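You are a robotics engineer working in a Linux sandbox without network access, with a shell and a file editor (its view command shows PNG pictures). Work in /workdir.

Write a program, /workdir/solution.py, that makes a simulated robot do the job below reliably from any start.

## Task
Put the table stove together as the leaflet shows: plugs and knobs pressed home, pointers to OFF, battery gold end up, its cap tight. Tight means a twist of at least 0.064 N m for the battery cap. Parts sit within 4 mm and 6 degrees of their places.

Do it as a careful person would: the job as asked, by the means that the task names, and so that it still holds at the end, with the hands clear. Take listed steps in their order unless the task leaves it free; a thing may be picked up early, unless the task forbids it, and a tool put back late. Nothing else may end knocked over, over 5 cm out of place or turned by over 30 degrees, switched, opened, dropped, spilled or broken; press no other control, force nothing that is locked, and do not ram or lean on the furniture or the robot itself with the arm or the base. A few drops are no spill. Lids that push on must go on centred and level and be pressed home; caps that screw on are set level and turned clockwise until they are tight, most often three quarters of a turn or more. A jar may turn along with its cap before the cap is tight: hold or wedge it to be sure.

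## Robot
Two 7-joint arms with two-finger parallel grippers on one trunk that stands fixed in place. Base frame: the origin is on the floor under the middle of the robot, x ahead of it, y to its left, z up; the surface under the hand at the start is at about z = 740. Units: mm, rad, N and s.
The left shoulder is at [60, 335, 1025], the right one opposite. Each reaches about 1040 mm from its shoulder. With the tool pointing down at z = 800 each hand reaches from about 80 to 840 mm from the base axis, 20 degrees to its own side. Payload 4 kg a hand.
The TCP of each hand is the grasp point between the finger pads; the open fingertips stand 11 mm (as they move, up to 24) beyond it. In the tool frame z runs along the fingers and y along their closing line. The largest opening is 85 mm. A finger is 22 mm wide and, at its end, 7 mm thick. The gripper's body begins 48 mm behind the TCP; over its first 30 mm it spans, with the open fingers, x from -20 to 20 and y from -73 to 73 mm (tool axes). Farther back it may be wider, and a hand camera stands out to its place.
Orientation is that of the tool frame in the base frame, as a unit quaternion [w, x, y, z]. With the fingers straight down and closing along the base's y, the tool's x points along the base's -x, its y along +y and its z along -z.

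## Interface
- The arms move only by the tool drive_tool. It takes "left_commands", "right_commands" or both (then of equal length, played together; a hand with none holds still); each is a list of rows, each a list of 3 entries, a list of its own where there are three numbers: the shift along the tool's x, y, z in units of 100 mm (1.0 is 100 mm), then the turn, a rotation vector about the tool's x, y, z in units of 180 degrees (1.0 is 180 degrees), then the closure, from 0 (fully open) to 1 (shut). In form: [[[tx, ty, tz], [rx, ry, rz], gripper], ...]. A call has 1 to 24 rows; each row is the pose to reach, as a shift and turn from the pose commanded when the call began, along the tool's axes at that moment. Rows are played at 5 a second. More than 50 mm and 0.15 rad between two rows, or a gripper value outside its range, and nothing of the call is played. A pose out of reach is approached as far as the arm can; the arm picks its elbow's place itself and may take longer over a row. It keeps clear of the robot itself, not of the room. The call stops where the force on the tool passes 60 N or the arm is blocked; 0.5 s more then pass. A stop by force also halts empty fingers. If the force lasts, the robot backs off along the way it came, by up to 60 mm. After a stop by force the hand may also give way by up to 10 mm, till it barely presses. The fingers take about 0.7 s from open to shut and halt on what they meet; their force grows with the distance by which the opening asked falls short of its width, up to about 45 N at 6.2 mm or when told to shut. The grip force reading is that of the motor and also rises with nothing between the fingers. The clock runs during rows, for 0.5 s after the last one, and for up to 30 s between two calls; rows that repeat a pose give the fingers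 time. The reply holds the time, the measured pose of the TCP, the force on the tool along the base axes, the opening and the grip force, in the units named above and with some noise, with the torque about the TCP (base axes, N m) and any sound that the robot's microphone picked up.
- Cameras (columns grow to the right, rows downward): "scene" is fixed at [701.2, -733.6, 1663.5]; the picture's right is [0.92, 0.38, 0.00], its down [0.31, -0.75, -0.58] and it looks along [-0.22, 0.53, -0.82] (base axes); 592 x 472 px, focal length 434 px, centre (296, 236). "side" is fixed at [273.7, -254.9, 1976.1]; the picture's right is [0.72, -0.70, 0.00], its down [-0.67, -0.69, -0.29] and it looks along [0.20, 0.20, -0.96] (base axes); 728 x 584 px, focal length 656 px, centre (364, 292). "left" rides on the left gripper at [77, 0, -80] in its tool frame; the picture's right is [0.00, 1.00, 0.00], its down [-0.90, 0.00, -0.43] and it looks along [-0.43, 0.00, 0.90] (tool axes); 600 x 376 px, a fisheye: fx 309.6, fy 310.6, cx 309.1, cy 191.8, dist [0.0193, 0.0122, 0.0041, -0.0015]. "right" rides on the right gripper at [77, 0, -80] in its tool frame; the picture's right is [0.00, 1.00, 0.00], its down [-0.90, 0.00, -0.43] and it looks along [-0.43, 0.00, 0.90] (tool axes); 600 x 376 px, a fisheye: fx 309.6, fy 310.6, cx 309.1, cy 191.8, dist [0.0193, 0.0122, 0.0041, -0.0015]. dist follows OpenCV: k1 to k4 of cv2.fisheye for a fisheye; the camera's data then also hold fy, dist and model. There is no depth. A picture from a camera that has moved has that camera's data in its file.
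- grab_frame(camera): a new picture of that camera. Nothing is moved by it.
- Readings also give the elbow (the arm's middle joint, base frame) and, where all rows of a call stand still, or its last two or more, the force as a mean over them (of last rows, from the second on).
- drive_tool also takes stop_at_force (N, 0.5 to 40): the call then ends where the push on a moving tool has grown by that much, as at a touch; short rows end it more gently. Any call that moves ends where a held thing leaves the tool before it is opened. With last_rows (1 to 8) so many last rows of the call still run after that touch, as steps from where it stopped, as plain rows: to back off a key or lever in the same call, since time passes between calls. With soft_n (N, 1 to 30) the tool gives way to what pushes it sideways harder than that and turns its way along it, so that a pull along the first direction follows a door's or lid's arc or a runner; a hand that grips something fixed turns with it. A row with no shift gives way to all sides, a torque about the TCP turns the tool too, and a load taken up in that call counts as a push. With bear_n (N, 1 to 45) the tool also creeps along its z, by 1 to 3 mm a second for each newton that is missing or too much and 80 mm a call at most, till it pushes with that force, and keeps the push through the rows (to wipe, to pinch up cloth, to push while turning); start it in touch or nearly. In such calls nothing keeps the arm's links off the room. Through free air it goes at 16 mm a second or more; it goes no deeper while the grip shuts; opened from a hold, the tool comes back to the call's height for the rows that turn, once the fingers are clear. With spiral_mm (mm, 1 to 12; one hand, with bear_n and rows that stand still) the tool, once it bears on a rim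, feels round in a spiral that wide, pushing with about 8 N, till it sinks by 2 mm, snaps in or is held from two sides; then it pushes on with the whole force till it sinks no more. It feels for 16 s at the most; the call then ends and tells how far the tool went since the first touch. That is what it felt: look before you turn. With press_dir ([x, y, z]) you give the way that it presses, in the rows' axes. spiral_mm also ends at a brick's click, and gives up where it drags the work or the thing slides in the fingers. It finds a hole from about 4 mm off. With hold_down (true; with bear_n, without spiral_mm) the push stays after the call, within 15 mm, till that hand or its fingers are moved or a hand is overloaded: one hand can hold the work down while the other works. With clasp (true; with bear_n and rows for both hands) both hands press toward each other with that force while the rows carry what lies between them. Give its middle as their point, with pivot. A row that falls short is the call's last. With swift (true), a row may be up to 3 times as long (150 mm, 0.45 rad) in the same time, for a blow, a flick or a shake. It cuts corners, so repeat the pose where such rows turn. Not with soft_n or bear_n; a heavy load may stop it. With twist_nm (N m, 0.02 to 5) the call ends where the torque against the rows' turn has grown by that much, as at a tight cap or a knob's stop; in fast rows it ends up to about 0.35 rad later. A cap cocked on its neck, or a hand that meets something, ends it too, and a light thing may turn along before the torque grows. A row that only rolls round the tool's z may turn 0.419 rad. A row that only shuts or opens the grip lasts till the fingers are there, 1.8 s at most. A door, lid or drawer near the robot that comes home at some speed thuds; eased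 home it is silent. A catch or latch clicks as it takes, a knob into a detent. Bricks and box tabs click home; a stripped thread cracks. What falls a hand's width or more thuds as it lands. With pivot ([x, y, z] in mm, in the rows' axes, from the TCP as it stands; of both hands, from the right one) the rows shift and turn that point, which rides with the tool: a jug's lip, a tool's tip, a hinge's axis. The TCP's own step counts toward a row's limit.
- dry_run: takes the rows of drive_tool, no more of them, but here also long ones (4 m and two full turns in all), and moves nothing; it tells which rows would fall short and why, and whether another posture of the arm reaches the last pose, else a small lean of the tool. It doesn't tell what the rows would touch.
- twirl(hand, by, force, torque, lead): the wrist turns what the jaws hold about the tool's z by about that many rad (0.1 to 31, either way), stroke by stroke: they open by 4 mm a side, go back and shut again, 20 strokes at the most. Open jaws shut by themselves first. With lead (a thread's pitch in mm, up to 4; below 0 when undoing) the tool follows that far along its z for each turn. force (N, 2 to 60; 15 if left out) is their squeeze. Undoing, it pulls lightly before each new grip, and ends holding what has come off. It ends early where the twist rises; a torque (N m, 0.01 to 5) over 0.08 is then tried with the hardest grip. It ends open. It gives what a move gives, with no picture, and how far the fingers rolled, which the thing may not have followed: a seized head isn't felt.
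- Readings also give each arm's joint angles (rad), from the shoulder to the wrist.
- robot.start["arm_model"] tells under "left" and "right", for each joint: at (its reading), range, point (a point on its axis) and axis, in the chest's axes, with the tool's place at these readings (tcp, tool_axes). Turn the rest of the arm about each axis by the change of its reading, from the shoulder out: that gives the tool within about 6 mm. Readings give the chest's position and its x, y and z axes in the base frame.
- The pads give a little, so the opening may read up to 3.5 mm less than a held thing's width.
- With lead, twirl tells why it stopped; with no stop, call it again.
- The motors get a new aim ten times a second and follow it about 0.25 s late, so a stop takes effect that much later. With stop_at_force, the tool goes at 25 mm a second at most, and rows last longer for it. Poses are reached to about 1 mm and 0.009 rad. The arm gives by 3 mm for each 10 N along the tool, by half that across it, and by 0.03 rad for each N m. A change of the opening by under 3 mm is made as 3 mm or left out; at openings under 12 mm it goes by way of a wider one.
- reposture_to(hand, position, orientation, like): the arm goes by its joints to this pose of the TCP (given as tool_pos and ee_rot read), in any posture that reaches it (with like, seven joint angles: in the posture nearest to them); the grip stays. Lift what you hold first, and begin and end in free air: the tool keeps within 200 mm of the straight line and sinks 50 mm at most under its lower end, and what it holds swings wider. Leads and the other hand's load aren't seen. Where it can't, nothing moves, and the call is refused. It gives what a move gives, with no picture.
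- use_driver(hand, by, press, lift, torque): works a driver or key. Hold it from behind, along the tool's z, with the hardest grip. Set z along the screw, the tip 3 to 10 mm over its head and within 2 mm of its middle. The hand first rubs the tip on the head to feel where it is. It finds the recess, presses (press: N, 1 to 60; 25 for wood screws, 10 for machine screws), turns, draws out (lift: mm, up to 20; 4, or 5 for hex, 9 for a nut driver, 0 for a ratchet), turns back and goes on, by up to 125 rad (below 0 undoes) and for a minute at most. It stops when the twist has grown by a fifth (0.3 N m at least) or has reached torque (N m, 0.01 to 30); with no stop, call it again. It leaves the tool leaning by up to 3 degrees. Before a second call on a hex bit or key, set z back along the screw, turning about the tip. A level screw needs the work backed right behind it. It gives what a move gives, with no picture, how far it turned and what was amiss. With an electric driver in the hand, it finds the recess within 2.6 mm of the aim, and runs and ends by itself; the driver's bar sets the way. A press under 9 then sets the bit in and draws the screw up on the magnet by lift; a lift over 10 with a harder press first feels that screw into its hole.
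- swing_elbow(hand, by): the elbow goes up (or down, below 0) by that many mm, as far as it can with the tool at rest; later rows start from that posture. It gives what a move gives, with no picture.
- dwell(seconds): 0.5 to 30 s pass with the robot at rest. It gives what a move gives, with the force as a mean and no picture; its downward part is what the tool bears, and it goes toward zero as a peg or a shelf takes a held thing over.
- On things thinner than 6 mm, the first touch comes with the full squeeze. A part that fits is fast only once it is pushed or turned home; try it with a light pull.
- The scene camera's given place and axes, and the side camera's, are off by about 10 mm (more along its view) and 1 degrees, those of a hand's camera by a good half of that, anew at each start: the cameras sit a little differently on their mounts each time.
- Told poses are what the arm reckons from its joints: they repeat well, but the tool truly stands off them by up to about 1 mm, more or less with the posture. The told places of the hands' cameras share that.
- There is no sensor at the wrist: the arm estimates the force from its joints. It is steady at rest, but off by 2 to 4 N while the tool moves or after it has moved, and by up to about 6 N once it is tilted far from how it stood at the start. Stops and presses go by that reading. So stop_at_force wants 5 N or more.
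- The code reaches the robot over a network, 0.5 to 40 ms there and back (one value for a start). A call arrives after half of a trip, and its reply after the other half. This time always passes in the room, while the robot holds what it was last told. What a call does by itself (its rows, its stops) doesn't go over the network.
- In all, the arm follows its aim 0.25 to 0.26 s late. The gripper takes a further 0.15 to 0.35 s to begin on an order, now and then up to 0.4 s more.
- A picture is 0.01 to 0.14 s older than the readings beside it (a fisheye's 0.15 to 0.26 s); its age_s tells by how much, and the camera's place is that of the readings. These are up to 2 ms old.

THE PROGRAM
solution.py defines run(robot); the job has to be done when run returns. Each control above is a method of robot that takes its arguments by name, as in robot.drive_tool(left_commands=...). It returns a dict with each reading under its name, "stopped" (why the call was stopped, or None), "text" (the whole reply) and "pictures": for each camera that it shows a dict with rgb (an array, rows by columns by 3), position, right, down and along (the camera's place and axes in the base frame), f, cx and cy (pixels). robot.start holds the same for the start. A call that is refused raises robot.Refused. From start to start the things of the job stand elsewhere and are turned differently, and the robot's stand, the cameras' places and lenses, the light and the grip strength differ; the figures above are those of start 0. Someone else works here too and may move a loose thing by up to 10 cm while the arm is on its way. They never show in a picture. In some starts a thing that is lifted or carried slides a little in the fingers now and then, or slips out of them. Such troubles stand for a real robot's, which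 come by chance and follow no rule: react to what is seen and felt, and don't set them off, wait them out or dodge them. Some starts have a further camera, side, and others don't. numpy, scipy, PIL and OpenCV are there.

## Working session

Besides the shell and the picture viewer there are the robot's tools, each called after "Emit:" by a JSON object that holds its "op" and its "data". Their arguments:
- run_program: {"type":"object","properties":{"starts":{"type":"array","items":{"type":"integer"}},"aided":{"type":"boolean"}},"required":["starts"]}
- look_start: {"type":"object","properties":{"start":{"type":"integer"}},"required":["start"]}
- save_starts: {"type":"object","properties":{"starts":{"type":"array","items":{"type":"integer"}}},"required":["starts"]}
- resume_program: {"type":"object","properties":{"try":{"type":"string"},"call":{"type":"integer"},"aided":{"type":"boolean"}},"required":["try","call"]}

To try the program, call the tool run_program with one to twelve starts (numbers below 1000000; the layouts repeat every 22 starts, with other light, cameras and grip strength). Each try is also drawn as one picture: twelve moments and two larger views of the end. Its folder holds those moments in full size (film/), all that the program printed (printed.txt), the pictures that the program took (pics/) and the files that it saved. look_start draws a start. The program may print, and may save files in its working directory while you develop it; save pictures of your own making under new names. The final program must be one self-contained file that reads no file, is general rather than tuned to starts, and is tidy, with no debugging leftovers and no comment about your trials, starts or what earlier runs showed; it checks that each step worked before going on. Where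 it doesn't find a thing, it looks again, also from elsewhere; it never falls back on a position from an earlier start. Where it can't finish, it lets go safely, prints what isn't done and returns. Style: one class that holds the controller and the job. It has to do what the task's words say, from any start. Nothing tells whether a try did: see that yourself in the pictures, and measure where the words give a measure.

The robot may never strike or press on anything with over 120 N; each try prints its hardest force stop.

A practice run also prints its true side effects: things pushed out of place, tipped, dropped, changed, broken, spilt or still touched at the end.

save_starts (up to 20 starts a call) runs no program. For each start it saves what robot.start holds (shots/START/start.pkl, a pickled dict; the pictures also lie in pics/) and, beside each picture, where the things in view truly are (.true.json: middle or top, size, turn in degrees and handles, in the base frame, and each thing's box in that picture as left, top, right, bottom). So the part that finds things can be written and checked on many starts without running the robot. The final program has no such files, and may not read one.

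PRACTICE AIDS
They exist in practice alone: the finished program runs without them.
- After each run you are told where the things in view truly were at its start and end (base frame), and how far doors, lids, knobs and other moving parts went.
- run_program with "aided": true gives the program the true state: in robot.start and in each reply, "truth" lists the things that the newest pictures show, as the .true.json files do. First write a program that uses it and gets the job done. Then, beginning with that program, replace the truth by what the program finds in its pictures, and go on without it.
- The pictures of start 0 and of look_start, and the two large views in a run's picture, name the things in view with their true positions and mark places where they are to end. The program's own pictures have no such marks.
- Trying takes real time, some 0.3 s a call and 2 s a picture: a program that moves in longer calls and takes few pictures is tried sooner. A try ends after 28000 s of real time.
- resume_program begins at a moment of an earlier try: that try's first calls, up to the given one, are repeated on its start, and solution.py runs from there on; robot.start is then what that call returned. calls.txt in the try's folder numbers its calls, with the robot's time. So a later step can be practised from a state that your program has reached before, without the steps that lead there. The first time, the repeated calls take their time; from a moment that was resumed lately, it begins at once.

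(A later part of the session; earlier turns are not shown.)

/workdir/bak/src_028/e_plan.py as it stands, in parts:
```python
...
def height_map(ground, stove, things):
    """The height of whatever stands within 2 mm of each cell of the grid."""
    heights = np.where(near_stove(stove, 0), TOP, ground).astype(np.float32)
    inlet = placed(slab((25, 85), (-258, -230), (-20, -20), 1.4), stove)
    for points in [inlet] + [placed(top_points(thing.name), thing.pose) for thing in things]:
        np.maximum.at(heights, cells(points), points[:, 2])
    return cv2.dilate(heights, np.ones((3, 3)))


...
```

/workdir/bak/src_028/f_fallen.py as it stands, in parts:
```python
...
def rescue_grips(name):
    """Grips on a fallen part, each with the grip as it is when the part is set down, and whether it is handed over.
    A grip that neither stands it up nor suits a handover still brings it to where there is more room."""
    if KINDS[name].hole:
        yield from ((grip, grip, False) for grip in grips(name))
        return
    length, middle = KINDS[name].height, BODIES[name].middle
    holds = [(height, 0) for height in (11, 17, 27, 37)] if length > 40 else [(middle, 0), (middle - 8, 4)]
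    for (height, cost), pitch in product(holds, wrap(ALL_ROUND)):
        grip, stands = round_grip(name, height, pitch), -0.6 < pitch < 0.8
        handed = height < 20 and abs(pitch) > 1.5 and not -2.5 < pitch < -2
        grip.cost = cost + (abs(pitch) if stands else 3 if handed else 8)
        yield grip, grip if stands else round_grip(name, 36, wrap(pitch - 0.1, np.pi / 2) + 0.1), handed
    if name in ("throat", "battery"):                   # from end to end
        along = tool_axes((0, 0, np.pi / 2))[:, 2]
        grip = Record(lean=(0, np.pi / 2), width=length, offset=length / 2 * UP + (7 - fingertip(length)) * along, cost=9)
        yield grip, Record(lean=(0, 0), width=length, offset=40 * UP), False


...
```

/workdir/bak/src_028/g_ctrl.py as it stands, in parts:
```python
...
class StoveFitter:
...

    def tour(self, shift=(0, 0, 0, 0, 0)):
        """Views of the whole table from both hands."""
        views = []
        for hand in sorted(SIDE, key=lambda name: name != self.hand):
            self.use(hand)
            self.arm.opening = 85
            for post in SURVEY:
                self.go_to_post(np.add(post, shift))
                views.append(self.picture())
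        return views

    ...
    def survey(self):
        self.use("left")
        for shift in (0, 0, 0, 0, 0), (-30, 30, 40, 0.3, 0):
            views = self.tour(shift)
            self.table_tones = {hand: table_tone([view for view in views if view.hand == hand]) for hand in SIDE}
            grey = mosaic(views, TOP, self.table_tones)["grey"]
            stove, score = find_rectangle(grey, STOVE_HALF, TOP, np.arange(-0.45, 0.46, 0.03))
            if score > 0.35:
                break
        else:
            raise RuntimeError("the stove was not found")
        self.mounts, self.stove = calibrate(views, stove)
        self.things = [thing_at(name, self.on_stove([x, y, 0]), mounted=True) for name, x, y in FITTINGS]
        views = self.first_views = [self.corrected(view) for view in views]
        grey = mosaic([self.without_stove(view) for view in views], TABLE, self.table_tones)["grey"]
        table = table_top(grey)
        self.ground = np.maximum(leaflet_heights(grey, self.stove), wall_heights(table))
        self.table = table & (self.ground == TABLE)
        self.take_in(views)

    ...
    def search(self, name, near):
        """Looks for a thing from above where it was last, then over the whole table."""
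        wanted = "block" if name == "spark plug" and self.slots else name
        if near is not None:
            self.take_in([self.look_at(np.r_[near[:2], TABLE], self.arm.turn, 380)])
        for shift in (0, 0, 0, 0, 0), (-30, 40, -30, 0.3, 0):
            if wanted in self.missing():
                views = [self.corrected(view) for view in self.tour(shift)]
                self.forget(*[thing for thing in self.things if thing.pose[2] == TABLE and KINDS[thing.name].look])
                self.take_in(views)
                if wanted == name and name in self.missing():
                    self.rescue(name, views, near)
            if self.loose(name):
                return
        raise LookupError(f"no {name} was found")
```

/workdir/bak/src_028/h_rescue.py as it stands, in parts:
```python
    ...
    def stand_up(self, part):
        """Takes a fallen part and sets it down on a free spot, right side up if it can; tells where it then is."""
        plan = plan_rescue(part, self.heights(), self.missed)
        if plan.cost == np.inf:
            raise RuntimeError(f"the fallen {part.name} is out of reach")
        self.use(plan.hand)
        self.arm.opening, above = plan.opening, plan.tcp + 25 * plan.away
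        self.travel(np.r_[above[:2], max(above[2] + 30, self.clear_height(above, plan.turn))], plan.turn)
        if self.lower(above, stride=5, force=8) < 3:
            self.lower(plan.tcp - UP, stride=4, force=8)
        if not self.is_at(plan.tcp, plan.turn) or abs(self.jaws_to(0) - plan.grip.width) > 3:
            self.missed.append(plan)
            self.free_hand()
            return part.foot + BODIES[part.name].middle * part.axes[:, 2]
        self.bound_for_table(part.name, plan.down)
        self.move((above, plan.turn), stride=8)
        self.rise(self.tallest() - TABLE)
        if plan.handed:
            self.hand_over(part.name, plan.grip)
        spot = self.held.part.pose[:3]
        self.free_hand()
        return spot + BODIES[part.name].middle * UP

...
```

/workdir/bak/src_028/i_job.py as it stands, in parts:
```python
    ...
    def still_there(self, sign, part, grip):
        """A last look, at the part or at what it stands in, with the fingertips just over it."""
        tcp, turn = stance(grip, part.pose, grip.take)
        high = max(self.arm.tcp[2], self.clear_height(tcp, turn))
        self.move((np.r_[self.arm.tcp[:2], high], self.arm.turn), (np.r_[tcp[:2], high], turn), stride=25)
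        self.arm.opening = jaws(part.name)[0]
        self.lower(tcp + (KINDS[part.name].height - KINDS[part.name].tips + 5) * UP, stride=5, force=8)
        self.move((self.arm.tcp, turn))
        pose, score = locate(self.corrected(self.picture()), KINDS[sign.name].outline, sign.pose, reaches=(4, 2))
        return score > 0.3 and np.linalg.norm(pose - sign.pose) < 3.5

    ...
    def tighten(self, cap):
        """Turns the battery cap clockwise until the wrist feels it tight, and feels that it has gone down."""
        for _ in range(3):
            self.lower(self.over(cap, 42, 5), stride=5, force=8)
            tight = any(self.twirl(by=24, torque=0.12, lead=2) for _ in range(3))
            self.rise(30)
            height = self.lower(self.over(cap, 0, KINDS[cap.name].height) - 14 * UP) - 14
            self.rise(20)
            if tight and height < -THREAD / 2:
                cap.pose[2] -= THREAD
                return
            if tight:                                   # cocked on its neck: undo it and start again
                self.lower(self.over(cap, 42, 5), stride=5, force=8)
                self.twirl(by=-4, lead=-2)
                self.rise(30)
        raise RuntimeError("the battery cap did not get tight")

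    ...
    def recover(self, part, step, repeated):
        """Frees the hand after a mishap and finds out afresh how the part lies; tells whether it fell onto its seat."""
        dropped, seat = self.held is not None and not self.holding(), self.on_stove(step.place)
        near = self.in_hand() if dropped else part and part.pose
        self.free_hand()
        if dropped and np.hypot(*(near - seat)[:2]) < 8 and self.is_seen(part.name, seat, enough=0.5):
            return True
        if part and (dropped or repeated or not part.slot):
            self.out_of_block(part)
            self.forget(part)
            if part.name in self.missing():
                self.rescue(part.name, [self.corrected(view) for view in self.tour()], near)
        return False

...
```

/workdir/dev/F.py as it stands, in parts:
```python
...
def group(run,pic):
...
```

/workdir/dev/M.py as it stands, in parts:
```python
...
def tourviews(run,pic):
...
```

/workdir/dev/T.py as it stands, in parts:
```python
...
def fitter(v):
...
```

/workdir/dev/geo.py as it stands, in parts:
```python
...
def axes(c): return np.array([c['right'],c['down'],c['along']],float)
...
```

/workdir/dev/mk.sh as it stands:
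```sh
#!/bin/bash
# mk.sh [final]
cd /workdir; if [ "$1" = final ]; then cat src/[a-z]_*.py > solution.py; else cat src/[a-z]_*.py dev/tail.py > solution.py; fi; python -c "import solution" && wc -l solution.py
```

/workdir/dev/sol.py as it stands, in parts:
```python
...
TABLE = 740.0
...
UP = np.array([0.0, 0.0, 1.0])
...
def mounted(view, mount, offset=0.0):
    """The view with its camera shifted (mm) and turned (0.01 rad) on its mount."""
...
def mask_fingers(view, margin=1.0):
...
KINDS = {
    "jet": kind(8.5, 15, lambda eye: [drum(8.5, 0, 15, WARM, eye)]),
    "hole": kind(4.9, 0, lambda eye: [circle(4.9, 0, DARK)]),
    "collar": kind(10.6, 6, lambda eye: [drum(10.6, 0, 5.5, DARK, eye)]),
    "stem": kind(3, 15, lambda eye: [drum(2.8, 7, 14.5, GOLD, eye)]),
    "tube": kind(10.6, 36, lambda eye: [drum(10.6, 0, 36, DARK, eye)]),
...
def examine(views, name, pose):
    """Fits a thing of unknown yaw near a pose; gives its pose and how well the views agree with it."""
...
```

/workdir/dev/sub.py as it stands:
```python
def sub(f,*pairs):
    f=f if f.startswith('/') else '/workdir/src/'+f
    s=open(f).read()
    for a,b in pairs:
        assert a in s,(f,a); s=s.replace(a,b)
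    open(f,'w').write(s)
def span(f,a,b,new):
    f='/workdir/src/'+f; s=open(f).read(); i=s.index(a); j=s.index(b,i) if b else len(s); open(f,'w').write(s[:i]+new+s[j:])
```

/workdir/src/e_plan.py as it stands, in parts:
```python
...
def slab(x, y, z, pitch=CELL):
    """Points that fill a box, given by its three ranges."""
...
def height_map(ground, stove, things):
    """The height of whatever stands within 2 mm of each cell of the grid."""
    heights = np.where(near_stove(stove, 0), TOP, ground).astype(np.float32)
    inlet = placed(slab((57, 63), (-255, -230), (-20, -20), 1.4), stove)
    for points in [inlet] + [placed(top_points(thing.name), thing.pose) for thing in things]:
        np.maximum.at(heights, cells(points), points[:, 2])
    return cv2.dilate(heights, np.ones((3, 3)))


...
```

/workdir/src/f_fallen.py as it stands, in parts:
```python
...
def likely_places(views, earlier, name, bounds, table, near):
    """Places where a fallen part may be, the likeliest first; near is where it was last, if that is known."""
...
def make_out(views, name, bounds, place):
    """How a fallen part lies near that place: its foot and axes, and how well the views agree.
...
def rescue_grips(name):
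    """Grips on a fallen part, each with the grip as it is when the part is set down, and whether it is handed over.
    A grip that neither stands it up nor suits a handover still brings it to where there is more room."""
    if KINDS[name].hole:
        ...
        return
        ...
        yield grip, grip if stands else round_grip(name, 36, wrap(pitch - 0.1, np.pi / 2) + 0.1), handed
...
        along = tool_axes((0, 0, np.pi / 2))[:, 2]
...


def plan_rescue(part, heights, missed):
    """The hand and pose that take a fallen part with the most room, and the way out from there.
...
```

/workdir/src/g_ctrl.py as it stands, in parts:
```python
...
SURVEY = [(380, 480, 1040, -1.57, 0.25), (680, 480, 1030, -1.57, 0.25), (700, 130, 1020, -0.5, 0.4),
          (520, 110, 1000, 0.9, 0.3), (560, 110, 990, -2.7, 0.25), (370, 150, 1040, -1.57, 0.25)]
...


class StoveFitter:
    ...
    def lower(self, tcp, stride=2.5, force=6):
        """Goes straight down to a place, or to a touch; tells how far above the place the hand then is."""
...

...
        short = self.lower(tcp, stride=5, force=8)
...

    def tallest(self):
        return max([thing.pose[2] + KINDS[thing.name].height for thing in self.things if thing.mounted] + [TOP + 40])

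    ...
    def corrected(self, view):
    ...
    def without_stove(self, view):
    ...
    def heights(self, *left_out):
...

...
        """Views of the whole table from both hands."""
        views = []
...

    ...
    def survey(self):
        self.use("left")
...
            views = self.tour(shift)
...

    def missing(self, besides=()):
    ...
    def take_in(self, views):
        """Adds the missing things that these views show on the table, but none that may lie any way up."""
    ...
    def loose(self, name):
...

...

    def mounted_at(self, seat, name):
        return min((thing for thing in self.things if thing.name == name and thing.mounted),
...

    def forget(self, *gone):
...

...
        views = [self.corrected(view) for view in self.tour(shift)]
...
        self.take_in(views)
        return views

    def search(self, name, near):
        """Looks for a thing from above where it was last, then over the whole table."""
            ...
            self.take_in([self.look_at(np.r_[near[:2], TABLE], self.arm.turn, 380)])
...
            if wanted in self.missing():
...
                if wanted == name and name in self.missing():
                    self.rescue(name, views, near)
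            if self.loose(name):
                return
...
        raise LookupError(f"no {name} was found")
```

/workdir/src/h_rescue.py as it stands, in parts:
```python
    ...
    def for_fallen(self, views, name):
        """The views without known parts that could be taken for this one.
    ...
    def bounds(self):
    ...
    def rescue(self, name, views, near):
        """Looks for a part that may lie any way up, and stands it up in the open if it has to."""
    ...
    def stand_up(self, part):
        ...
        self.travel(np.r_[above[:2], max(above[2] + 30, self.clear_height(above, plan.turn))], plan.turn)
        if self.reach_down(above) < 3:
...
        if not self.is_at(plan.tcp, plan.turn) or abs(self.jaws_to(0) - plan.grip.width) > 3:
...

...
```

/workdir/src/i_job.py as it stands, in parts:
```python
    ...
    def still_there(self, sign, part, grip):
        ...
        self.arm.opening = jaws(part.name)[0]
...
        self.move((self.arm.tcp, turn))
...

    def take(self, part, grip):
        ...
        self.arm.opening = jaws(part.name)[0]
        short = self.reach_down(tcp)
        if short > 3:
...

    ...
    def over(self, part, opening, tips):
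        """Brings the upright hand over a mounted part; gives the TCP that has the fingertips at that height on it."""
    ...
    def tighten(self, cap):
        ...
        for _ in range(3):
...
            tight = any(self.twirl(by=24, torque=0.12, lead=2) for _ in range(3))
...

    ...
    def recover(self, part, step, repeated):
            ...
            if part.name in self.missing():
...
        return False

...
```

View /workdir/tmp/a.png

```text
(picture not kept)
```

```bash
cd /workdir/dev; cat > q.py <<'E'
from sub import *
sub('e_plan.py',("slab((25, 85), (-258, -230), (-20, -20), 1.4)","slab((57, 63), (-255, -230), (-20, -20), 1.4)"))
sub('f_fallen.py',('''    if name in ("throat", "battery"):                   # from end to end''','''    if name in ("throat", "spark plug", "battery"):     # from end to end'''))
sub('g_ctrl.py',
('''    def tallest(self):''','''    def reach_down(self, tcp):
        """The same where the way should be free. The force reading is rough, so a touch has to be felt twice."""
        short = self.lower(tcp, stride=5, force=8)
        return self.lower(tcp, force=8) if short > 3 else short

    def tallest(self):'''),
('''    def search(self, name, near):''','''    def review(self, shift=NO_SHIFT):
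        """Looks over the table, forgets the things that have gone from their places and takes in the missing ones."""
        views = [self.corrected(view) for view in self.tour(shift)]
        bare = [self.without_stove(view) for view in views]
        for thing in self.on_table():
            pose, score = examine(bare, thing.name, thing.pose)
            if score < 0.5 or np.hypot(*(pose - thing.pose)[:2]) > 6:
                self.forget(thing)
        self.take_in(views)
        return views

    def search(self, name, near):'''),
('''    def mounted_at(self''','''    def on_table(self):
        return [thing for thing in self.things if KINDS[thing.name].look and thing.pose[2] < TABLE + 3]

    def mounted_at(self'''),
('''        for shift in (0, 0, 0, 0, 0), (-30, 40, -30, 0.3, 0):
            if wanted in self.missing():
                views = [self.corrected(view) for view in self.tour(shift)]
                self.forget(*[thing for thing in self.things if thing.pose[2] == TABLE and KINDS[thing.name].look])
                self.take_in(views)
                if wanted == name and name in self.missing():
                    self.rescue(name, views, near)
            if self.loose(name):
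                return
''','''        for shift in NO_SHIFT, (-30, 40, -30, 0.3, 0):
            if wanted in self.missing():
                views = self.review(shift)
                if wanted == name and name in self.missing():
                    self.rescue(name, views, near)
            if self.loose(name):
                return
            self.forget(*self.on_table())               # it may have been taken for something else
'''),
("def tour(self, shift=(0, 0, 0, 0, 0)):","def tour(self, shift):"),
("for shift in (0, 0, 0, 0, 0), (-30, 30, 40, 0.3, 0):","for shift in NO_SHIFT, (-30, 30, 40, 0.3, 0):"),
("MEETING = np.array([540.0, 0.0, 990.0])\n",""),
("(370, 150, 1040, -1.57, 0.25)]\n","(370, 150, 1040, -1.57, 0.25)]\nNO_SHIFT = (0, 0, 0, 0, 0)\nMEETING = np.array([540.0, 0.0, 990.0])  # where one hand gives a part to the other\n"),
)
sub('i_job.py',
("self.rescue(part.name, [self.corrected(view) for view in self.tour()], near)","self.fallen.add(part.name)\n                self.rescue(part.name, self.review(), near)"),
("self.lower(tcp + (KINDS[part.name].height - KINDS[part.name].tips + 5) * UP, stride=5, force=8)","self.reach_down(tcp + (KINDS[part.name].height - KINDS[part.name].tips + 5) * UP)"),
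("self.lower(tcp, stride=5, force=8)","self.reach_down(tcp)"),
("self.lower(self.over(cap, 42, 5), stride=5, force=8)","self.reach_down(self.over(cap, 42, 5))"))
sub('h_rescue.py',("self.lower(above, stride=5, force=8)","self.reach_down(above)"),("self.lower(plan.tcp - UP, stride=4, force=8)","self.reach_down(plan.tcp - UP)"))
E
python q.py; cat > q2.py <<'E'
from M import *
# plug by throat
me,name,V=group('029_start27',57); part=make_out(V,name,me.bounds(),np.array([530,-112,806.])); print(part.foot,part.score)
p=plan_rescue(part,me.heights(),[]); print(p)
for s,pic,name,near in (30,74,'big head',(546,-374)),(22,177,'chrome ring',(548,-373)):
    T_=tourviews(f'029_start{s}',pic); me=fitter(T_[-1]); me.ground=me.ground.astype(float); me.table=T_[-1].state['table']; me.slots=T_[-1].state['slots']; me.fallen={name}
    me.tour=lambda shift:T_; me.corrected=lambda v:v
    old=list(me.on_table()); t=time.time(); me.review(); print('review s',time.time()-t,'gone',[(a.name,a.pose) for a in old if not any(a is b for b in me.things)],'new',[(a.name,a.pose) for a in me.on_table() if not any(a is b for b in old)])
    F=[mask_fingers(mounted(v,me.mounts[v.hand])) for v in G(f'029_start{s}','survey-')]
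    pl=likely_places(me.for_fallen(T_,name),me.for_fallen(F,name),name,me.bounds(),me.table,np.array(near,float)); print(np.array(pl).round())
    if s==30:
        _,_,V=group('029_start30',76); r=make_out(me.for_fallen([LV(v.f) for v in V],name),name,me.bounds(),pl[0]); print(r.foot,r.axes[:,2],r.score)
E
python q2.py
```

```text
[ 506.35 -118.74  806.  ] 0.799677755200754
namespace(cost=np.float64(6.2674136236250835), hand='right', tcp=array([ 530.53, -112.36,  820.56]), turn=array([-1.31,  0.  , -0.  ]), away=array([0., 0., 1.]), grip=namespace(lean=(0, 1.5707963267948966), width=50, offset=array([  0.  , -14.06,  25.  ]), cost=9), down=namespace(lean=(0, 0), width=50, offset=array([ 0.,  0., 40.])), handed=False, opening=62)
review s 1.0622413158416748 gone [('small head', array([ 540.36, -222.12,  740.  ,    0.  ]))] new [('small head', array([ 555.09, -178.82,  740.  ,    0.  ]))]
[[ 525. -254.  749.]
 [ 508. -572.  774.]
 [ 785. -253.  775.]
 [ 678.  219.  774.]
 [ 568.  236.  848.]
 [ 673.  -54.  774.]]
[ 525.47 -253.57  763.  ] [ 0. -0. -1.] 0.9772836804389954
review s 0.8551356792449951 gone [('battery cap', array([ 519.32, -230.24,  740.  ,    0.  ]))] new [('battery cap', array([ 505.45, -217.89,  740.  ,    0.  ]))]
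[[ 561. -183.  746.]
 [ 955. -643.  761.]
 [1013.  686.  759.]
 [ 345.   40.  761.]
 [ 458.  -48.  828.]
 [ 498. -118.  830.]]
```

```bash
cd /workdir; rm -rf runs/029_start*/pics; cp -r src bak/src_030; dev/mk.sh; du -sh .
```

```text
1789 solution.py
1.5G	.
```

Emit:
{"op": "run_program", "data": {"starts": [61,62,63,64,65,66,67,68,69,70,71,72]}}

```text
start 61: the program ran to its end; ended at 1064 s after 492 calls; force stops 0; side effects: none; picture: runs/030_start61/film.png
truly, at the start (base frame, mm): table stove middle [530.0, 77.0, 789.0], turned -91.0 degrees; burner throat middle [742.0, 63.0, 754.0], turned -104.0 degrees; drip tray middle [420.0, 586.0, 746.0], turned 171.0 degrees; big burner head middle [794.0, 181.0, 751.0], turned -7.0 degrees; big burner cap middle [734.0, 364.0, 746.0], turned 35.0 degrees; round pan rest middle [641.0, 571.0, 772.0], turned 107.0 degrees; chrome knob ring middle [470.0, 374.0, 743.0], turned -81.0 degrees; burner throat middle [850.0, -135.0, 754.0], turned -6.0 degrees; drip tray middle [435.0, -368.0, 746.0], turned -178.0 degrees; small burner head middle [809.0, -9.0, 751.0], turned 105.0 degrees; small burner cap middle [757.0, -237.0, 746.0], turned -158.0 degrees; round pan rest middle [617.0, -280.0, 772.0], turned -90.0 degrees; chrome knob ring middle [317.0, -32.0, 743.0], turned 1.0 degrees; simmer cap middle [763.0, -145.0, 749.0], turned -129.0 degrees; ignition battery middle [364.0, -92.0, 765.0], turned 51.0 degrees; spark plug middle [323.0, 200.0, 770.0], turned -89.0 degrees
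truly, at the end (base frame, mm): table stove middle [530.0, 77.0, 789.0], turned -91.0 degrees; burner throat middle [563.0, 209.0, 816.0], turned -104.0 degrees; drip tray middle [561.0, 210.0, 808.0], turned 105.0 degrees; big burner head middle [563.0, 209.0, 831.0], turned -6.0 degrees; big burner cap middle [563.0, 209.0, 843.0], turned 20.0 degrees; round pan rest middle [641.0, 571.0, 772.0], turned 107.0 degrees; chrome knob ring middle [470.0, 374.0, 743.0], turned -81.0 degrees; burner throat middle [559.0, -31.0, 816.0], turned -8.0 degrees; drip tray middle [559.0, -30.0, 808.0], turned -169.0 degrees; small burner head middle [560.0, -31.0, 831.0], turned 105.0 degrees; small burner cap middle [515.0, -20.0, 810.0], turned -144.0 degrees; round pan rest middle [617.0, -280.0, 772.0], turned -90.0 degrees; chrome knob ring middle [317.0, -32.0, 743.0], turned 1.0 degrees; simmer cap middle [763.0, -145.0, 749.0], turned -129.0 degrees; ignition battery middle [364.0, -92.0, 765.0], turned 51.0 degrees; spark plug middle [601.0, -32.0, 809.0], turned -142.0 degrees
Mishap: the right hand was stopped: stopped in row 9 (right hand): the held thing left the tool; the commanded pose is now the measured one.
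Mishap: the right hand was stopped: stopped in row 14 (right hand): the held thing left the tool; the commanded pose is now the measured one.
Stopped, since no small cap was found. Not done: small cap, simmer cap, pan rest, pan rest, chrome ring, chrome ring, knob, knob, battery, battery cap.

start 62: the program ran to its end; ended at 812 s after 432 calls; force stops 0; side effects: none; picture: runs/030_start62/film.png
truly, at the start (base frame, mm): table stove middle [490.0, 88.0, 789.0], turned -90.0 degrees; burner throat middle [600.0, 393.0, 754.0], turned 51.0 degrees; drip tray middle [338.0, 506.0, 746.0], turned -139.0 degrees; big burner head middle [734.0, 264.0, 751.0], turned 90.0 degrees; big burner cap middle [709.0, 358.0, 746.0], turned -108.0 degrees; round pan rest middle [586.0, 572.0, 772.0], turned -115.0 degrees; chrome knob ring middle [271.0, 324.0, 743.0], turned -159.0 degrees; burner throat middle [746.0, -24.0, 754.0], turned -178.0 degrees; drip tray middle [398.0, -292.0, 746.0], turned 175.0 degrees; small burner head middle [664.0, -49.0, 751.0], turned -91.0 degrees; small burner cap middle [710.0, -143.0, 746.0], turned 100.0 degrees; round pan rest middle [645.0, -340.0, 772.0], turned 156.0 degrees; chrome knob ring middle [266.0, -3.0, 743.0], turned 113.0 degrees; simmer cap middle [670.0, 31.0, 749.0], turned 60.0 degrees; ignition battery middle [305.0, -63.0, 765.0], turned 130.0 degrees; spark plug middle [295.0, 140.0, 770.0], turned -90.0 degrees
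truly, at the end (base frame, mm): table stove middle [490.0, 88.0, 789.0], turned -90.0 degrees; burner throat middle [520.0, 220.0, 816.0], turned 36.0 degrees; drip tray middle [519.0, 220.0, 808.0], turned 178.0 degrees; big burner head middle [520.0, 220.0, 831.0], turned 89.0 degrees; big burner cap middle [519.0, 221.0, 843.0], turned -123.0 degrees; round pan rest middle [520.0, 222.0, 834.0], turned -180.0 degrees; chrome knob ring middle [392.0, 146.0, 805.0], turned 169.0 degrees; burner throat middle [520.0, -19.0, 816.0], turned -177.0 degrees; drip tray middle [521.0, -19.0, 808.0], turned -168.0 degrees; small burner head middle [521.0, -20.0, 831.0], turned -61.0 degrees; small burner cap middle [521.0, -20.0, 843.0], turned 115.0 degrees; round pan rest middle [521.0, -21.0, 834.0], turned -180.0 degrees; chrome knob ring middle [392.0, 56.0, 805.0], turned 83.0 degrees; simmer cap middle [519.0, 220.0, 850.0], turned 60.0 degrees; ignition battery middle [395.0, -79.0, 809.0], turned 105.0 degrees; spark plug middle [563.0, -20.0, 809.0], turned -157.0 degrees
The stove is put together.

start 63: the program ran to its end; ended at 1023 s after 506 calls; force stops 0; side effects: none; picture: runs/030_start63/film.png
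truly, at the start (base frame, mm): table stove middle [540.0, 37.0, 789.0], turned -90.0 degrees; burner throat middle [713.0, 74.0, 754.0], turned 158.0 degrees; drip tray middle [470.0, 481.0, 746.0], turned 108.0 degrees; big burner head middle [744.0, 163.0, 751.0], turned -11.0 degrees; big burner cap middle [785.0, 340.0, 746.0], turned -55.0 degrees; round pan rest middle [706.0, 515.0, 772.0], turned -24.0 degrees; chrome knob ring middle [345.0, 245.0, 743.0], turned -152.0 degrees; burner throat middle [735.0, -15.0, 754.0], turned 139.0 degrees; drip tray middle [346.0, -342.0, 746.0], turned 0.0 degrees; small burner head middle [752.0, -220.0, 751.0], turned -128.0 degrees; small burner cap middle [479.0, -279.0, 746.0], turned 95.0 degrees; round pan rest middle [555.0, -476.0, 772.0], turned -28.0 degrees; chrome knob ring middle [366.0, -29.0, 743.0], turned 171.0 degrees; simmer cap middle [746.0, -133.0, 749.0], turned -53.0 degrees; ignition battery middle [313.0, -227.0, 765.0], turned -57.0 degrees; spark plug middle [346.0, 146.0, 770.0], turned -74.0 degrees
truly, at the end (base frame, mm): table stove middle [540.0, 38.0, 789.0], turned -90.0 degrees; burner throat middle [570.0, 170.0, 816.0], turned 144.0 degrees; drip tray middle [569.0, 171.0, 808.0], turned 62.0 degrees; big burner head middle [571.0, 170.0, 831.0], turned -10.0 degrees; big burner cap middle [572.0, 170.0, 843.0], turned -71.0 degrees; round pan rest middle [572.0, 171.0, 834.0], turned -90.0 degrees; chrome knob ring middle [442.0, 96.0, 805.0], turned -152.0 degrees; burner throat middle [570.0, -70.0, 816.0], turned 124.0 degrees; drip tray middle [571.0, -71.0, 808.0], turned 15.0 degrees; small burner head middle [570.0, -70.0, 831.0], turned -113.0 degrees; small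 burner cap middle [570.0, -71.0, 843.0], turned 125.0 degrees; round pan rest middle [572.0, -71.0, 834.0], turned 0.0 degrees; chrome knob ring middle [442.0, 5.0, 805.0], turned -145.0 degrees; simmer cap middle [572.0, 170.0, 850.0], turned -23.0 degrees; ignition battery middle [445.0, -130.0, 809.0], turned -67.0 degrees; spark plug middle [612.0, -70.0, 809.0], turned -132.0 degrees
Mishap: the left hand was stopped: stopped in row 8 (left hand): the held thing left the tool; the commanded pose is now the measured one.
The stove is put together.

start 64: the program ran to its end; ended at 820 s after 427 calls; force stops 0; side effects: none; picture: runs/030_start64/film.png
truly, at the start (base frame, mm): table stove middle [482.0, 35.0, 789.0], turned -90.0 degrees; burner throat middle [671.0, 86.0, 754.0], turned 119.0 degrees; drip tray middle [345.0, 480.0, 746.0], turned 41.0 degrees; big burner head middle [675.0, 209.0, 751.0], turned -105.0 degrees; big burner cap middle [712.0, 336.0, 746.0], turned -6.0 degrees; round pan rest middle [563.0, 513.0, 772.0], turned -176.0 degrees; chrome knob ring middle [295.0, 199.0, 743.0], turned 122.0 degrees; burner throat middle [777.0, -220.0, 754.0], turned 111.0 degrees; drip tray middle [356.0, -372.0, 746.0], turned -128.0 degrees; small burner head middle [663.0, -2.0, 751.0], turned -76.0 degrees; small burner cap middle [773.0, -131.0, 746.0], turned -161.0 degrees; round pan rest middle [591.0, -377.0, 772.0], turned 29.0 degrees; chrome knob ring middle [282.0, -83.0, 743.0], turned -80.0 degrees; simmer cap middle [768.0, 150.0, 749.0], turned -144.0 degrees; ignition battery middle [248.0, 91.0, 765.0], turned 89.0 degrees; spark plug middle [294.0, 87.0, 770.0], turned -91.0 degrees
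truly, at the end (base frame, mm): table stove middle [482.0, 35.0, 789.0], turned -90.0 degrees; burner throat middle [511.0, 168.0, 816.0], turned 120.0 degrees; drip tray middle [511.0, 167.0, 808.0], turned -7.0 degrees; big burner head middle [510.0, 168.0, 831.0], turned -105.0 degrees; big burner cap middle [510.0, 168.0, 843.0], turned -21.0 degrees; round pan rest middle [512.0, 169.0, 834.0], turned 90.0 degrees; chrome knob ring middle [384.0, 93.0, 805.0], turned 17.0 degrees; burner throat middle [513.0, -72.0, 816.0], turned 126.0 degrees; drip tray middle [513.0, -71.0, 808.0], turned -80.0 degrees; small burner head middle [514.0, -72.0, 831.0], turned -106.0 degrees; small burner cap middle [514.0, -71.0, 843.0], turned -161.0 degrees; round pan rest middle [513.0, -72.0, 834.0], turned 90.0 degrees; chrome knob ring middle [384.0, 2.0, 805.0], turned -81.0 degrees; simmer cap middle [509.0, 168.0, 850.0], turned -143.0 degrees; ignition battery middle [388.0, -133.0, 809.0], turned 78.0 degrees; spark plug middle [555.0, -72.0, 809.0], turned 178.0 degrees
The stove is put together.

start 65: the program ran to its end; ended at 818 s after 433 calls; force stops 0; side effects: none; picture: runs/030_start65/film.png
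truly, at the start (base frame, mm): table stove middle [490.0, 37.0, 789.0], turned -90.0 degrees; burner throat middle [680.0, -81.0, 754.0], turned -36.0 degrees; drip tray middle [328.0, 484.0, 746.0], turned -101.0 degrees; big burner head middle [717.0, 220.0, 751.0], turned -45.0 degrees; big burner cap middle [779.0, 402.0, 746.0], turned -162.0 degrees; round pan rest middle [561.0, 408.0, 772.0], turned -99.0 degrees; chrome knob ring middle [307.0, 312.0, 743.0], turned 88.0 degrees; burner throat middle [742.0, 4.0, 754.0], turned -169.0 degrees; drip tray middle [338.0, -333.0, 746.0], turned -94.0 degrees; small burner head middle [699.0, -174.0, 751.0], turned -140.0 degrees; small burner cap middle [802.0, -267.0, 746.0], turned 174.0 degrees; round pan rest middle [533.0, -352.0, 772.0], turned -88.0 degrees; chrome knob ring middle [297.0, -119.0, 743.0], turned 109.0 degrees; simmer cap middle [684.0, 13.0, 749.0], turned -17.0 degrees; ignition battery middle [327.0, 104.0, 765.0], turned -100.0 degrees; spark plug middle [279.0, 85.0, 770.0], turned -96.0 degrees
truly, at the end (base frame, mm): table stove middle [490.0, 37.0, 789.0], turned -90.0 degrees; burner throat middle [521.0, -70.0, 816.0], turned -21.0 degrees; drip tray middle [521.0, 169.0, 808.0], turned -164.0 degrees; big burner head middle [520.0, 170.0, 831.0], turned -45.0 degrees; big burner cap middle [520.0, 170.0, 843.0], turned -178.0 degrees; round pan rest middle [521.0, 170.0, 834.0], turned 180.0 degrees; chrome knob ring middle [392.0, 95.0, 805.0], turned 58.0 degrees; burner throat middle [520.0, 170.0, 816.0], turned -123.0 degrees; drip tray middle [521.0, -71.0, 808.0], turned -79.0 degrees; small burner head middle [521.0, -70.0, 831.0], turned -125.0 degrees; small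 burner cap middle [521.0, -69.0, 843.0], turned -156.0 degrees; round pan rest middle [521.0, -69.0, 834.0], turned 0.0 degrees; chrome knob ring middle [392.0, 5.0, 805.0], turned 109.0 degrees; simmer cap middle [521.0, 170.0, 850.0], turned 27.0 degrees; ignition battery middle [394.0, -130.0, 809.0], turned -125.0 degrees; spark plug middle [562.0, -70.0, 809.0], turned 169.0 degrees
The stove is put together.

start 66: the program ran to its end; ended at 817 s after 429 calls; force stops 0; side effects: none; picture: runs/030_start66/film.png
truly, at the start (base frame, mm): table stove middle [496.0, 60.0, 789.0], turned -90.0 degrees; burner throat middle [694.0, 85.0, 754.0], turned 167.0 degrees; drip tray middle [355.0, 509.0, 746.0], turned -14.0 degrees; big burner head middle [734.0, 399.0, 751.0], turned -159.0 degrees; big burner cap middle [715.0, 248.0, 746.0], turned -19.0 degrees; round pan rest middle [553.0, 423.0, 772.0], turned -87.0 degrees; chrome knob ring middle [251.0, 77.0, 743.0], turned -102.0 degrees; burner throat middle [683.0, -137.0, 754.0], turned -136.0 degrees; drip tray middle [360.0, -325.0, 746.0], turned 96.0 degrees; small burner head middle [694.0, -49.0, 751.0], turned -35.0 degrees; small burner cap middle [742.0, -255.0, 746.0], turned -9.0 degrees; round pan rest middle [602.0, -426.0, 772.0], turned 149.0 degrees; chrome knob ring middle [286.0, -91.0, 743.0], turned 96.0 degrees; simmer cap middle [685.0, 144.0, 749.0], turned -131.0 degrees; ignition battery middle [323.0, 205.0, 765.0], turned -131.0 degrees; spark plug middle [317.0, 85.0, 770.0], turned -89.0 degrees
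truly, at the end (base frame, mm): table stove middle [496.0, 60.0, 789.0], turned -90.0 degrees; burner throat middle [526.0, 193.0, 816.0], turned -157.0 degrees; drip tray middle [526.0, 192.0, 808.0], turned -76.0 degrees; big burner head middle [526.0, 193.0, 831.0], turned -174.0 degrees; big burner cap middle [526.0, 193.0, 843.0], turned -30.0 degrees; round pan rest middle [526.0, 194.0, 834.0], turned -180.0 degrees; chrome knob ring middle [398.0, 117.0, 805.0], turned -72.0 degrees; burner throat middle [526.0, -48.0, 816.0], turned -121.0 degrees; drip tray middle [525.0, -48.0, 808.0], turned 109.0 degrees; small burner head middle [527.0, -47.0, 831.0], turned -35.0 degrees; small burner cap middle [527.0, -48.0, 843.0], turned 22.0 degrees; round pan rest middle [528.0, -47.0, 834.0], turned 180.0 degrees; chrome knob ring middle [398.0, 27.0, 805.0], turned 95.0 degrees; simmer cap middle [526.0, 194.0, 850.0], turned -131.0 degrees; ignition battery middle [401.0, -108.0, 809.0], turned -150.0 degrees; spark plug middle [569.0, -48.0, 809.0], turned -154.0 degrees
The stove is put together.

start 67: the program ran to its end; ended at 833 s after 439 calls; force stops 0; side effects: none; picture: runs/030_start67/film.png
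truly, at the start (base frame, mm): table stove middle [545.0, 18.0, 789.0], turned -90.0 degrees; burner throat middle [777.0, 310.0, 754.0], turned -175.0 degrees; drip tray middle [376.0, 559.0, 746.0], turned 169.0 degrees; big burner head middle [746.0, 185.0, 751.0], turned 88.0 degrees; big burner cap middle [773.0, 13.0, 746.0], turned 126.0 degrees; round pan rest middle [671.0, 469.0, 772.0], turned 101.0 degrees; chrome knob ring middle [496.0, 399.0, 743.0], turned -131.0 degrees; burner throat middle [788.0, -91.0, 754.0], turned -88.0 degrees; drip tray middle [470.0, -363.0, 746.0], turned -11.0 degrees; small burner head middle [810.0, -170.0, 751.0], turned -94.0 degrees; small burner cap middle [735.0, -224.0, 746.0], turned 10.0 degrees; round pan rest middle [740.0, -432.0, 772.0], turned 31.0 degrees; chrome knob ring middle [366.0, -118.0, 743.0], turned 118.0 degrees; simmer cap middle [743.0, 92.0, 749.0], turned -94.0 degrees; ignition battery middle [389.0, 202.0, 765.0], turned -87.0 degrees; spark plug middle [330.0, 148.0, 770.0], turned -92.0 degrees
truly, at the end (base frame, mm): table stove middle [545.0, 18.0, 789.0], turned -90.0 degrees; burner throat middle [577.0, 150.0, 816.0], turned 170.0 degrees; drip tray middle [577.0, 150.0, 808.0], turned 107.0 degrees; big burner head middle [577.0, 149.0, 831.0], turned 87.0 degrees; big burner cap middle [576.0, 149.0, 843.0], turned 141.0 degrees; round pan rest middle [577.0, 149.0, 834.0], turned -1.0 degrees; chrome knob ring middle [448.0, 76.0, 805.0], turned -176.0 degrees; burner throat middle [575.0, -90.0, 816.0], turned -73.0 degrees; drip tray middle [576.0, -90.0, 808.0], turned 19.0 degrees; small burner head middle [576.0, -91.0, 831.0], turned -79.0 degrees; small burner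 cap middle [576.0, -91.0, 843.0], turned 25.0 degrees; round pan rest middle [576.0, -90.0, 834.0], turned 90.0 degrees; chrome knob ring middle [447.0, -15.0, 805.0], turned 0.0 degrees; simmer cap middle [576.0, 148.0, 850.0], turned -94.0 degrees; ignition battery middle [449.0, -149.0, 809.0], turned -52.0 degrees; spark plug middle [617.0, -90.0, 809.0], turned -152.0 degrees
The stove is put together.

start 68: the program ran to its end; ended at 822 s after 425 calls; force stops 0; side effects: none; picture: runs/030_start68/film.png
truly, at the start (base frame, mm): table stove middle [540.0, 88.0, 789.0], turned -90.0 degrees; burner throat middle [833.0, -163.0, 754.0], turned 154.0 degrees; drip tray middle [375.0, 527.0, 746.0], turned -97.0 degrees; big burner head middle [734.0, 283.0, 751.0], turned -92.0 degrees; big burner cap middle [816.0, 391.0, 746.0], turned 93.0 degrees; round pan rest middle [596.0, 479.0, 772.0], turned 73.0 degrees; chrome knob ring middle [370.0, 241.0, 743.0], turned -88.0 degrees; burner throat middle [765.0, -182.0, 754.0], turned 102.0 degrees; drip tray middle [392.0, -326.0, 746.0], turned 113.0 degrees; small burner head middle [794.0, -46.0, 751.0], turned -127.0 degrees; small burner cap middle [774.0, -265.0, 746.0], turned 123.0 degrees; round pan rest middle [595.0, -306.0, 772.0], turned -91.0 degrees; chrome knob ring middle [316.0, -16.0, 743.0], turned -101.0 degrees; simmer cap middle [734.0, 114.0, 749.0], turned 18.0 degrees; ignition battery middle [350.0, -186.0, 765.0], turned 25.0 degrees; spark plug middle [338.0, 134.0, 770.0], turned -83.0 degrees
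truly, at the end (base frame, mm): table stove middle [540.0, 88.0, 789.0], turned -90.0 degrees; burner throat middle [570.0, 220.0, 816.0], turned -146.0 degrees; drip tray middle [571.0, 221.0, 808.0], turned -142.0 degrees; big burner head middle [570.0, 220.0, 831.0], turned -107.0 degrees; big burner cap middle [569.0, 220.0, 843.0], turned 79.0 degrees; round pan rest middle [570.0, 220.0, 834.0], turned 0.0 degrees; chrome knob ring middle [441.0, 145.0, 805.0], turned -118.0 degrees; burner throat middle [571.0, -20.0, 816.0], turned 117.0 degrees; drip tray middle [571.0, -20.0, 808.0], turned 99.0 degrees; small burner head middle [571.0, -19.0, 831.0], turned -113.0 degrees; small burner cap middle [571.0, -18.0, 843.0], turned 153.0 degrees; round pan rest middle [571.0, -18.0, 834.0], turned -90.0 degrees; chrome knob ring middle [441.0, 55.0, 805.0], turned -101.0 degrees; simmer cap middle [569.0, 220.0, 850.0], turned 19.0 degrees; ignition battery middle [445.0, -79.0, 809.0], turned 15.0 degrees; spark plug middle [613.0, -20.0, 809.0], turned -156.0 degrees
The stove is put together.

start 69: the program ran to its end; ended at 1204 s after 571 calls; force stops 0; side effects: none; picture: runs/030_start69/film.png
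truly, at the start (base frame, mm): table stove middle [556.0, 102.0, 789.0], turned -90.0 degrees; burner throat middle [732.0, -123.0, 754.0], turned -127.0 degrees; drip tray middle [400.0, 480.0, 746.0], turned 75.0 degrees; big burner head middle [756.0, 246.0, 751.0], turned -10.0 degrees; big burner cap middle [876.0, 398.0, 746.0], turned 48.0 degrees; round pan rest middle [606.0, 564.0, 772.0], turned 98.0 degrees; chrome knob ring middle [350.0, 197.0, 743.0], turned -67.0 degrees; burner throat middle [738.0, 113.0, 754.0], turned 43.0 degrees; drip tray middle [400.0, -376.0, 746.0], turned -91.0 degrees; small burner head middle [837.0, -172.0, 751.0], turned 69.0 degrees; small burner cap middle [404.0, -194.0, 746.0], turned -110.0 degrees; round pan rest middle [607.0, -298.0, 772.0], turned -79.0 degrees; chrome knob ring middle [320.0, -240.0, 743.0], turned 2.0 degrees; simmer cap middle [831.0, 235.0, 749.0], turned 116.0 degrees; ignition battery middle [296.0, 58.0, 765.0], turned 7.0 degrees; spark plug middle [366.0, 112.0, 770.0], turned -103.0 degrees
truly, at the end (base frame, mm): table stove middle [556.0, 102.0, 789.0], turned -90.0 degrees; burner throat middle [586.0, -6.0, 816.0], turned -111.0 degrees; drip tray middle [587.0, 235.0, 808.0], turned 47.0 degrees; big burner head middle [587.0, 235.0, 831.0], turned 34.0 degrees; big burner cap middle [587.0, 235.0, 843.0], turned 33.0 degrees; round pan rest middle [587.0, 235.0, 834.0], turned 0.0 degrees; chrome knob ring middle [458.0, 160.0, 805.0], turned -67.0 degrees; burner throat middle [587.0, 234.0, 816.0], turned 43.0 degrees; drip tray middle [586.0, -7.0, 808.0], turned -63.0 degrees; small burner head middle [586.0, -5.0, 831.0], turned 86.0 degrees; small burner cap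 middle [586.0, -6.0, 843.0], turned -95.0 degrees; round pan rest middle [586.0, -6.0, 834.0], turned 0.0 degrees; chrome knob ring middle [458.0, 69.0, 805.0], turned 31.0 degrees; simmer cap middle [586.0, 235.0, 850.0], turned 158.0 degrees; ignition battery middle [460.0, -66.0, 809.0], turned -3.0 degrees; spark plug middle [628.0, -6.0, 809.0], turned -160.0 degrees
Mishap: the left hand was stopped: stopped in row 5 (left hand): the held thing left the tool; the commanded pose is now the measured one.
Mishap: the right hand was stopped: stopped in row 5 (right hand): the held thing left the tool; the commanded pose is now the measured one.
Mishap: the left hand was stopped: stopped in row 5 (left hand): the held thing left the tool; the commanded pose is now the measured one.
The stove is put together.

start 70: the program ran to its end; ended at 1521 s after 695 calls; force stops 0; side effects: none; picture: runs/030_start70/film.png
truly, at the start (base frame, mm): table stove middle [505.0, 42.0, 789.0], turned -90.0 degrees; burner throat middle [686.0, 84.0, 754.0], turned -173.0 degrees; drip tray middle [349.0, 502.0, 746.0], turned 56.0 degrees; big burner head middle [695.0, 172.0, 751.0], turned -80.0 degrees; big burner cap middle [690.0, 295.0, 746.0], turned -88.0 degrees; round pan rest middle [642.0, 489.0, 772.0], turned 30.0 degrees; chrome knob ring middle [263.0, 201.0, 743.0], turned 38.0 degrees; burner throat middle [765.0, 41.0, 754.0], turned 80.0 degrees; drip tray middle [364.0, -323.0, 746.0], turned -61.0 degrees; small burner head middle [758.0, -134.0, 751.0], turned 176.0 degrees; small burner cap middle [739.0, -234.0, 746.0], turned -17.0 degrees; round pan rest middle [619.0, -378.0, 772.0], turned -9.0 degrees; chrome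 knob ring middle [284.0, -104.0, 743.0], turned 54.0 degrees; simmer cap middle [784.0, 143.0, 749.0], turned -54.0 degrees; ignition battery middle [327.0, -164.0, 765.0], turned 63.0 degrees; spark plug middle [298.0, 111.0, 770.0], turned -89.0 degrees
truly, at the end (base frame, mm): table stove middle [505.0, 42.0, 789.0], turned -90.0 degrees; burner throat middle [536.0, 175.0, 816.0], turned 156.0 degrees; drip tray middle [536.0, 175.0, 808.0], turned 11.0 degrees; big burner head middle [537.0, 175.0, 831.0], turned -80.0 degrees; big burner cap middle [536.0, 175.0, 843.0], turned -99.0 degrees; round pan rest middle [537.0, 175.0, 834.0], turned 0.0 degrees; chrome knob ring middle [408.0, 100.0, 805.0], turned 67.0 degrees; burner throat middle [535.0, -65.0, 816.0], turned 50.0 degrees; drip tray middle [534.0, -66.0, 808.0], turned -96.0 degrees; small burner head middle [536.0, -65.0, 831.0], turned 176.0 degrees; small burner cap middle [536.0, -65.0, 843.0], turned -2.0 degrees; round pan rest middle [537.0, -65.0, 834.0], turned 0.0 degrees; chrome knob ring middle [407.0, 9.0, 805.0], turned 29.0 degrees; simmer cap middle [536.0, 176.0, 850.0], turned -53.0 degrees; ignition battery middle [410.0, -125.0, 809.0], turned 58.0 degrees; spark plug middle [577.0, -66.0, 809.0], turned -46.0 degrees
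Mishap: the right hand was stopped: stopped in row 5 (right hand): the held thing left the tool; the commanded pose is now the measured one.
Mishap: the drip tray did not go onto its seat.
Mishap: the left hand was stopped: stopped in row 5 (left hand): the held thing left the tool; the commanded pose is now the measured one.
Mishap: the left hand was stopped: stopped in row 5 (left hand): the held thing left the tool; the commanded pose is now the measured one.
Mishap: the left hand was stopped: stopped in row 5 (left hand): the held thing left the tool; the commanded pose is now the measured one.
The stove is put together.

start 71: the program ran to its end; ended at 831 s after 427 calls; force stops 0; side effects: none; picture: runs/030_start71/film.png
truly, at the start (base frame, mm): table stove middle [480.0, 30.0, 789.0], turned -90.0 degrees; burner throat middle [714.0, 56.0, 754.0], turned 15.0 degrees; drip tray middle [342.0, 458.0, 746.0], turned -108.0 degrees; big burner head middle [680.0, 179.0, 751.0], turned -99.0 degrees; big burner cap middle [695.0, 312.0, 746.0], turned -69.0 degrees; round pan rest middle [605.0, 491.0, 772.0], turned -76.0 degrees; chrome knob ring middle [286.0, 168.0, 743.0], turned -88.0 degrees; burner throat middle [776.0, -187.0, 754.0], turned -160.0 degrees; drip tray middle [277.0, -324.0, 746.0], turned 177.0 degrees; small burner head middle [684.0, -151.0, 751.0], turned 126.0 degrees; small burner cap middle [671.0, -313.0, 746.0], turned -18.0 degrees; round pan rest middle [520.0, -368.0, 772.0], turned -99.0 degrees; chrome knob ring middle [296.0, -102.0, 743.0], turned 113.0 degrees; simmer cap middle [772.0, 333.0, 749.0], turned -70.0 degrees; ignition battery middle [268.0, 338.0, 765.0], turned 81.0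 degrees; spark plug middle [296.0, 85.0, 770.0], turned -89.0 degrees
truly, at the end (base frame, mm): table stove middle [480.0, 30.0, 789.0], turned -90.0 degrees; burner throat middle [509.0, 163.0, 816.0], turned 30.0 degrees; drip tray middle [509.0, 163.0, 808.0], turned -169.0 degrees; big burner head middle [509.0, 164.0, 831.0], turned -98.0 degrees; big burner cap middle [510.0, 164.0, 843.0], turned -88.0 degrees; round pan rest middle [509.0, 165.0, 834.0], turned -180.0 degrees; chrome knob ring middle [382.0, 87.0, 805.0], turned -104.0 degrees; burner throat middle [511.0, -77.0, 816.0], turned -145.0 degrees; drip tray middle [511.0, -78.0, 808.0], turned 162.0 degrees; small burner head middle [511.0, -77.0, 831.0], turned 140.0 degrees; small burner cap middle [510.0, -77.0, 843.0], turned 9.0 degrees; round pan rest middle [511.0, -77.0, 834.0], turned -90.0 degrees; chrome knob ring middle [382.0, -4.0, 805.0], turned 143.0 degrees; simmer cap middle [509.0, 164.0, 850.0], turned -84.0 degrees; ignition battery middle [386.0, -138.0, 809.0], turned 112.0 degrees; stove knob middle [382.0, 87.0, 823.0], turned -90.0 degrees
The stove is put together.

start 72: the program ran to its end; ended at 845 s after 442 calls; force stops 0; side effects: none; picture: runs/030_start72/film.png
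truly, at the start (base frame, mm): table stove middle [540.0, 38.0, 789.0], turned -90.0 degrees; burner throat middle [742.0, 60.0, 754.0], turned -112.0 degrees; drip tray middle [408.0, 409.0, 746.0], turned -94.0 degrees; big burner head middle [776.0, 187.0, 751.0], turned 113.0 degrees; big burner cap middle [768.0, 312.0, 746.0], turned 107.0 degrees; round pan rest middle [686.0, 530.0, 772.0], turned 47.0 degrees; chrome knob ring middle [621.0, 339.0, 743.0], turned -14.0 degrees; burner throat middle [706.0, -93.0, 754.0], turned 86.0 degrees; drip tray middle [450.0, -330.0, 746.0], turned 60.0 degrees; small burner head middle [782.0, -162.0, 751.0], turned -118.0 degrees; small burner cap middle [836.0, -253.0, 746.0], turned 134.0 degrees; round pan rest middle [661.0, -435.0, 772.0], turned 180.0 degrees; chrome knob ring middle [365.0, -179.0, 743.0], turned 175.0 degrees; simmer cap middle [779.0, -38.0, 749.0], turned -108.0 degrees; ignition battery middle [344.0, 217.0, 765.0], turned 65.0 degrees; spark plug middle [341.0, 139.0, 770.0], turned -105.0 degrees
truly, at the end (base frame, mm): table stove middle [540.0, 38.0, 789.0], turned -90.0 degrees; burner throat middle [570.0, 171.0, 816.0], turned -112.0 degrees; drip tray middle [569.0, 171.0, 808.0], turned -139.0 degrees; big burner head middle [571.0, 171.0, 831.0], turned 113.0 degrees; big burner cap middle [570.0, 171.0, 843.0], turned 91.0 degrees; round pan rest middle [570.0, 172.0, 834.0], turned 0.0 degrees; chrome knob ring middle [442.0, 96.0, 805.0], turned 15.0 degrees; burner throat middle [570.0, -69.0, 816.0], turned 116.0 degrees; drip tray middle [569.0, -69.0, 808.0], turned 78.0 degrees; small burner head middle [570.0, -69.0, 831.0], turned -104.0 degrees; small burner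 cap middle [570.0, -70.0, 843.0], turned 164.0 degrees; round pan rest middle [571.0, -69.0, 834.0], turned -90.0 degrees; chrome knob ring middle [442.0, 5.0, 805.0], turned -124.0 degrees; simmer cap middle [570.0, 171.0, 850.0], turned -78.0 degrees; spark plug middle [612.0, -70.0, 809.0], turned -144.0 degrees; stove knob middle [442.0, 95.0, 823.0], turned -90.0 degrees
The stove is put together.
```

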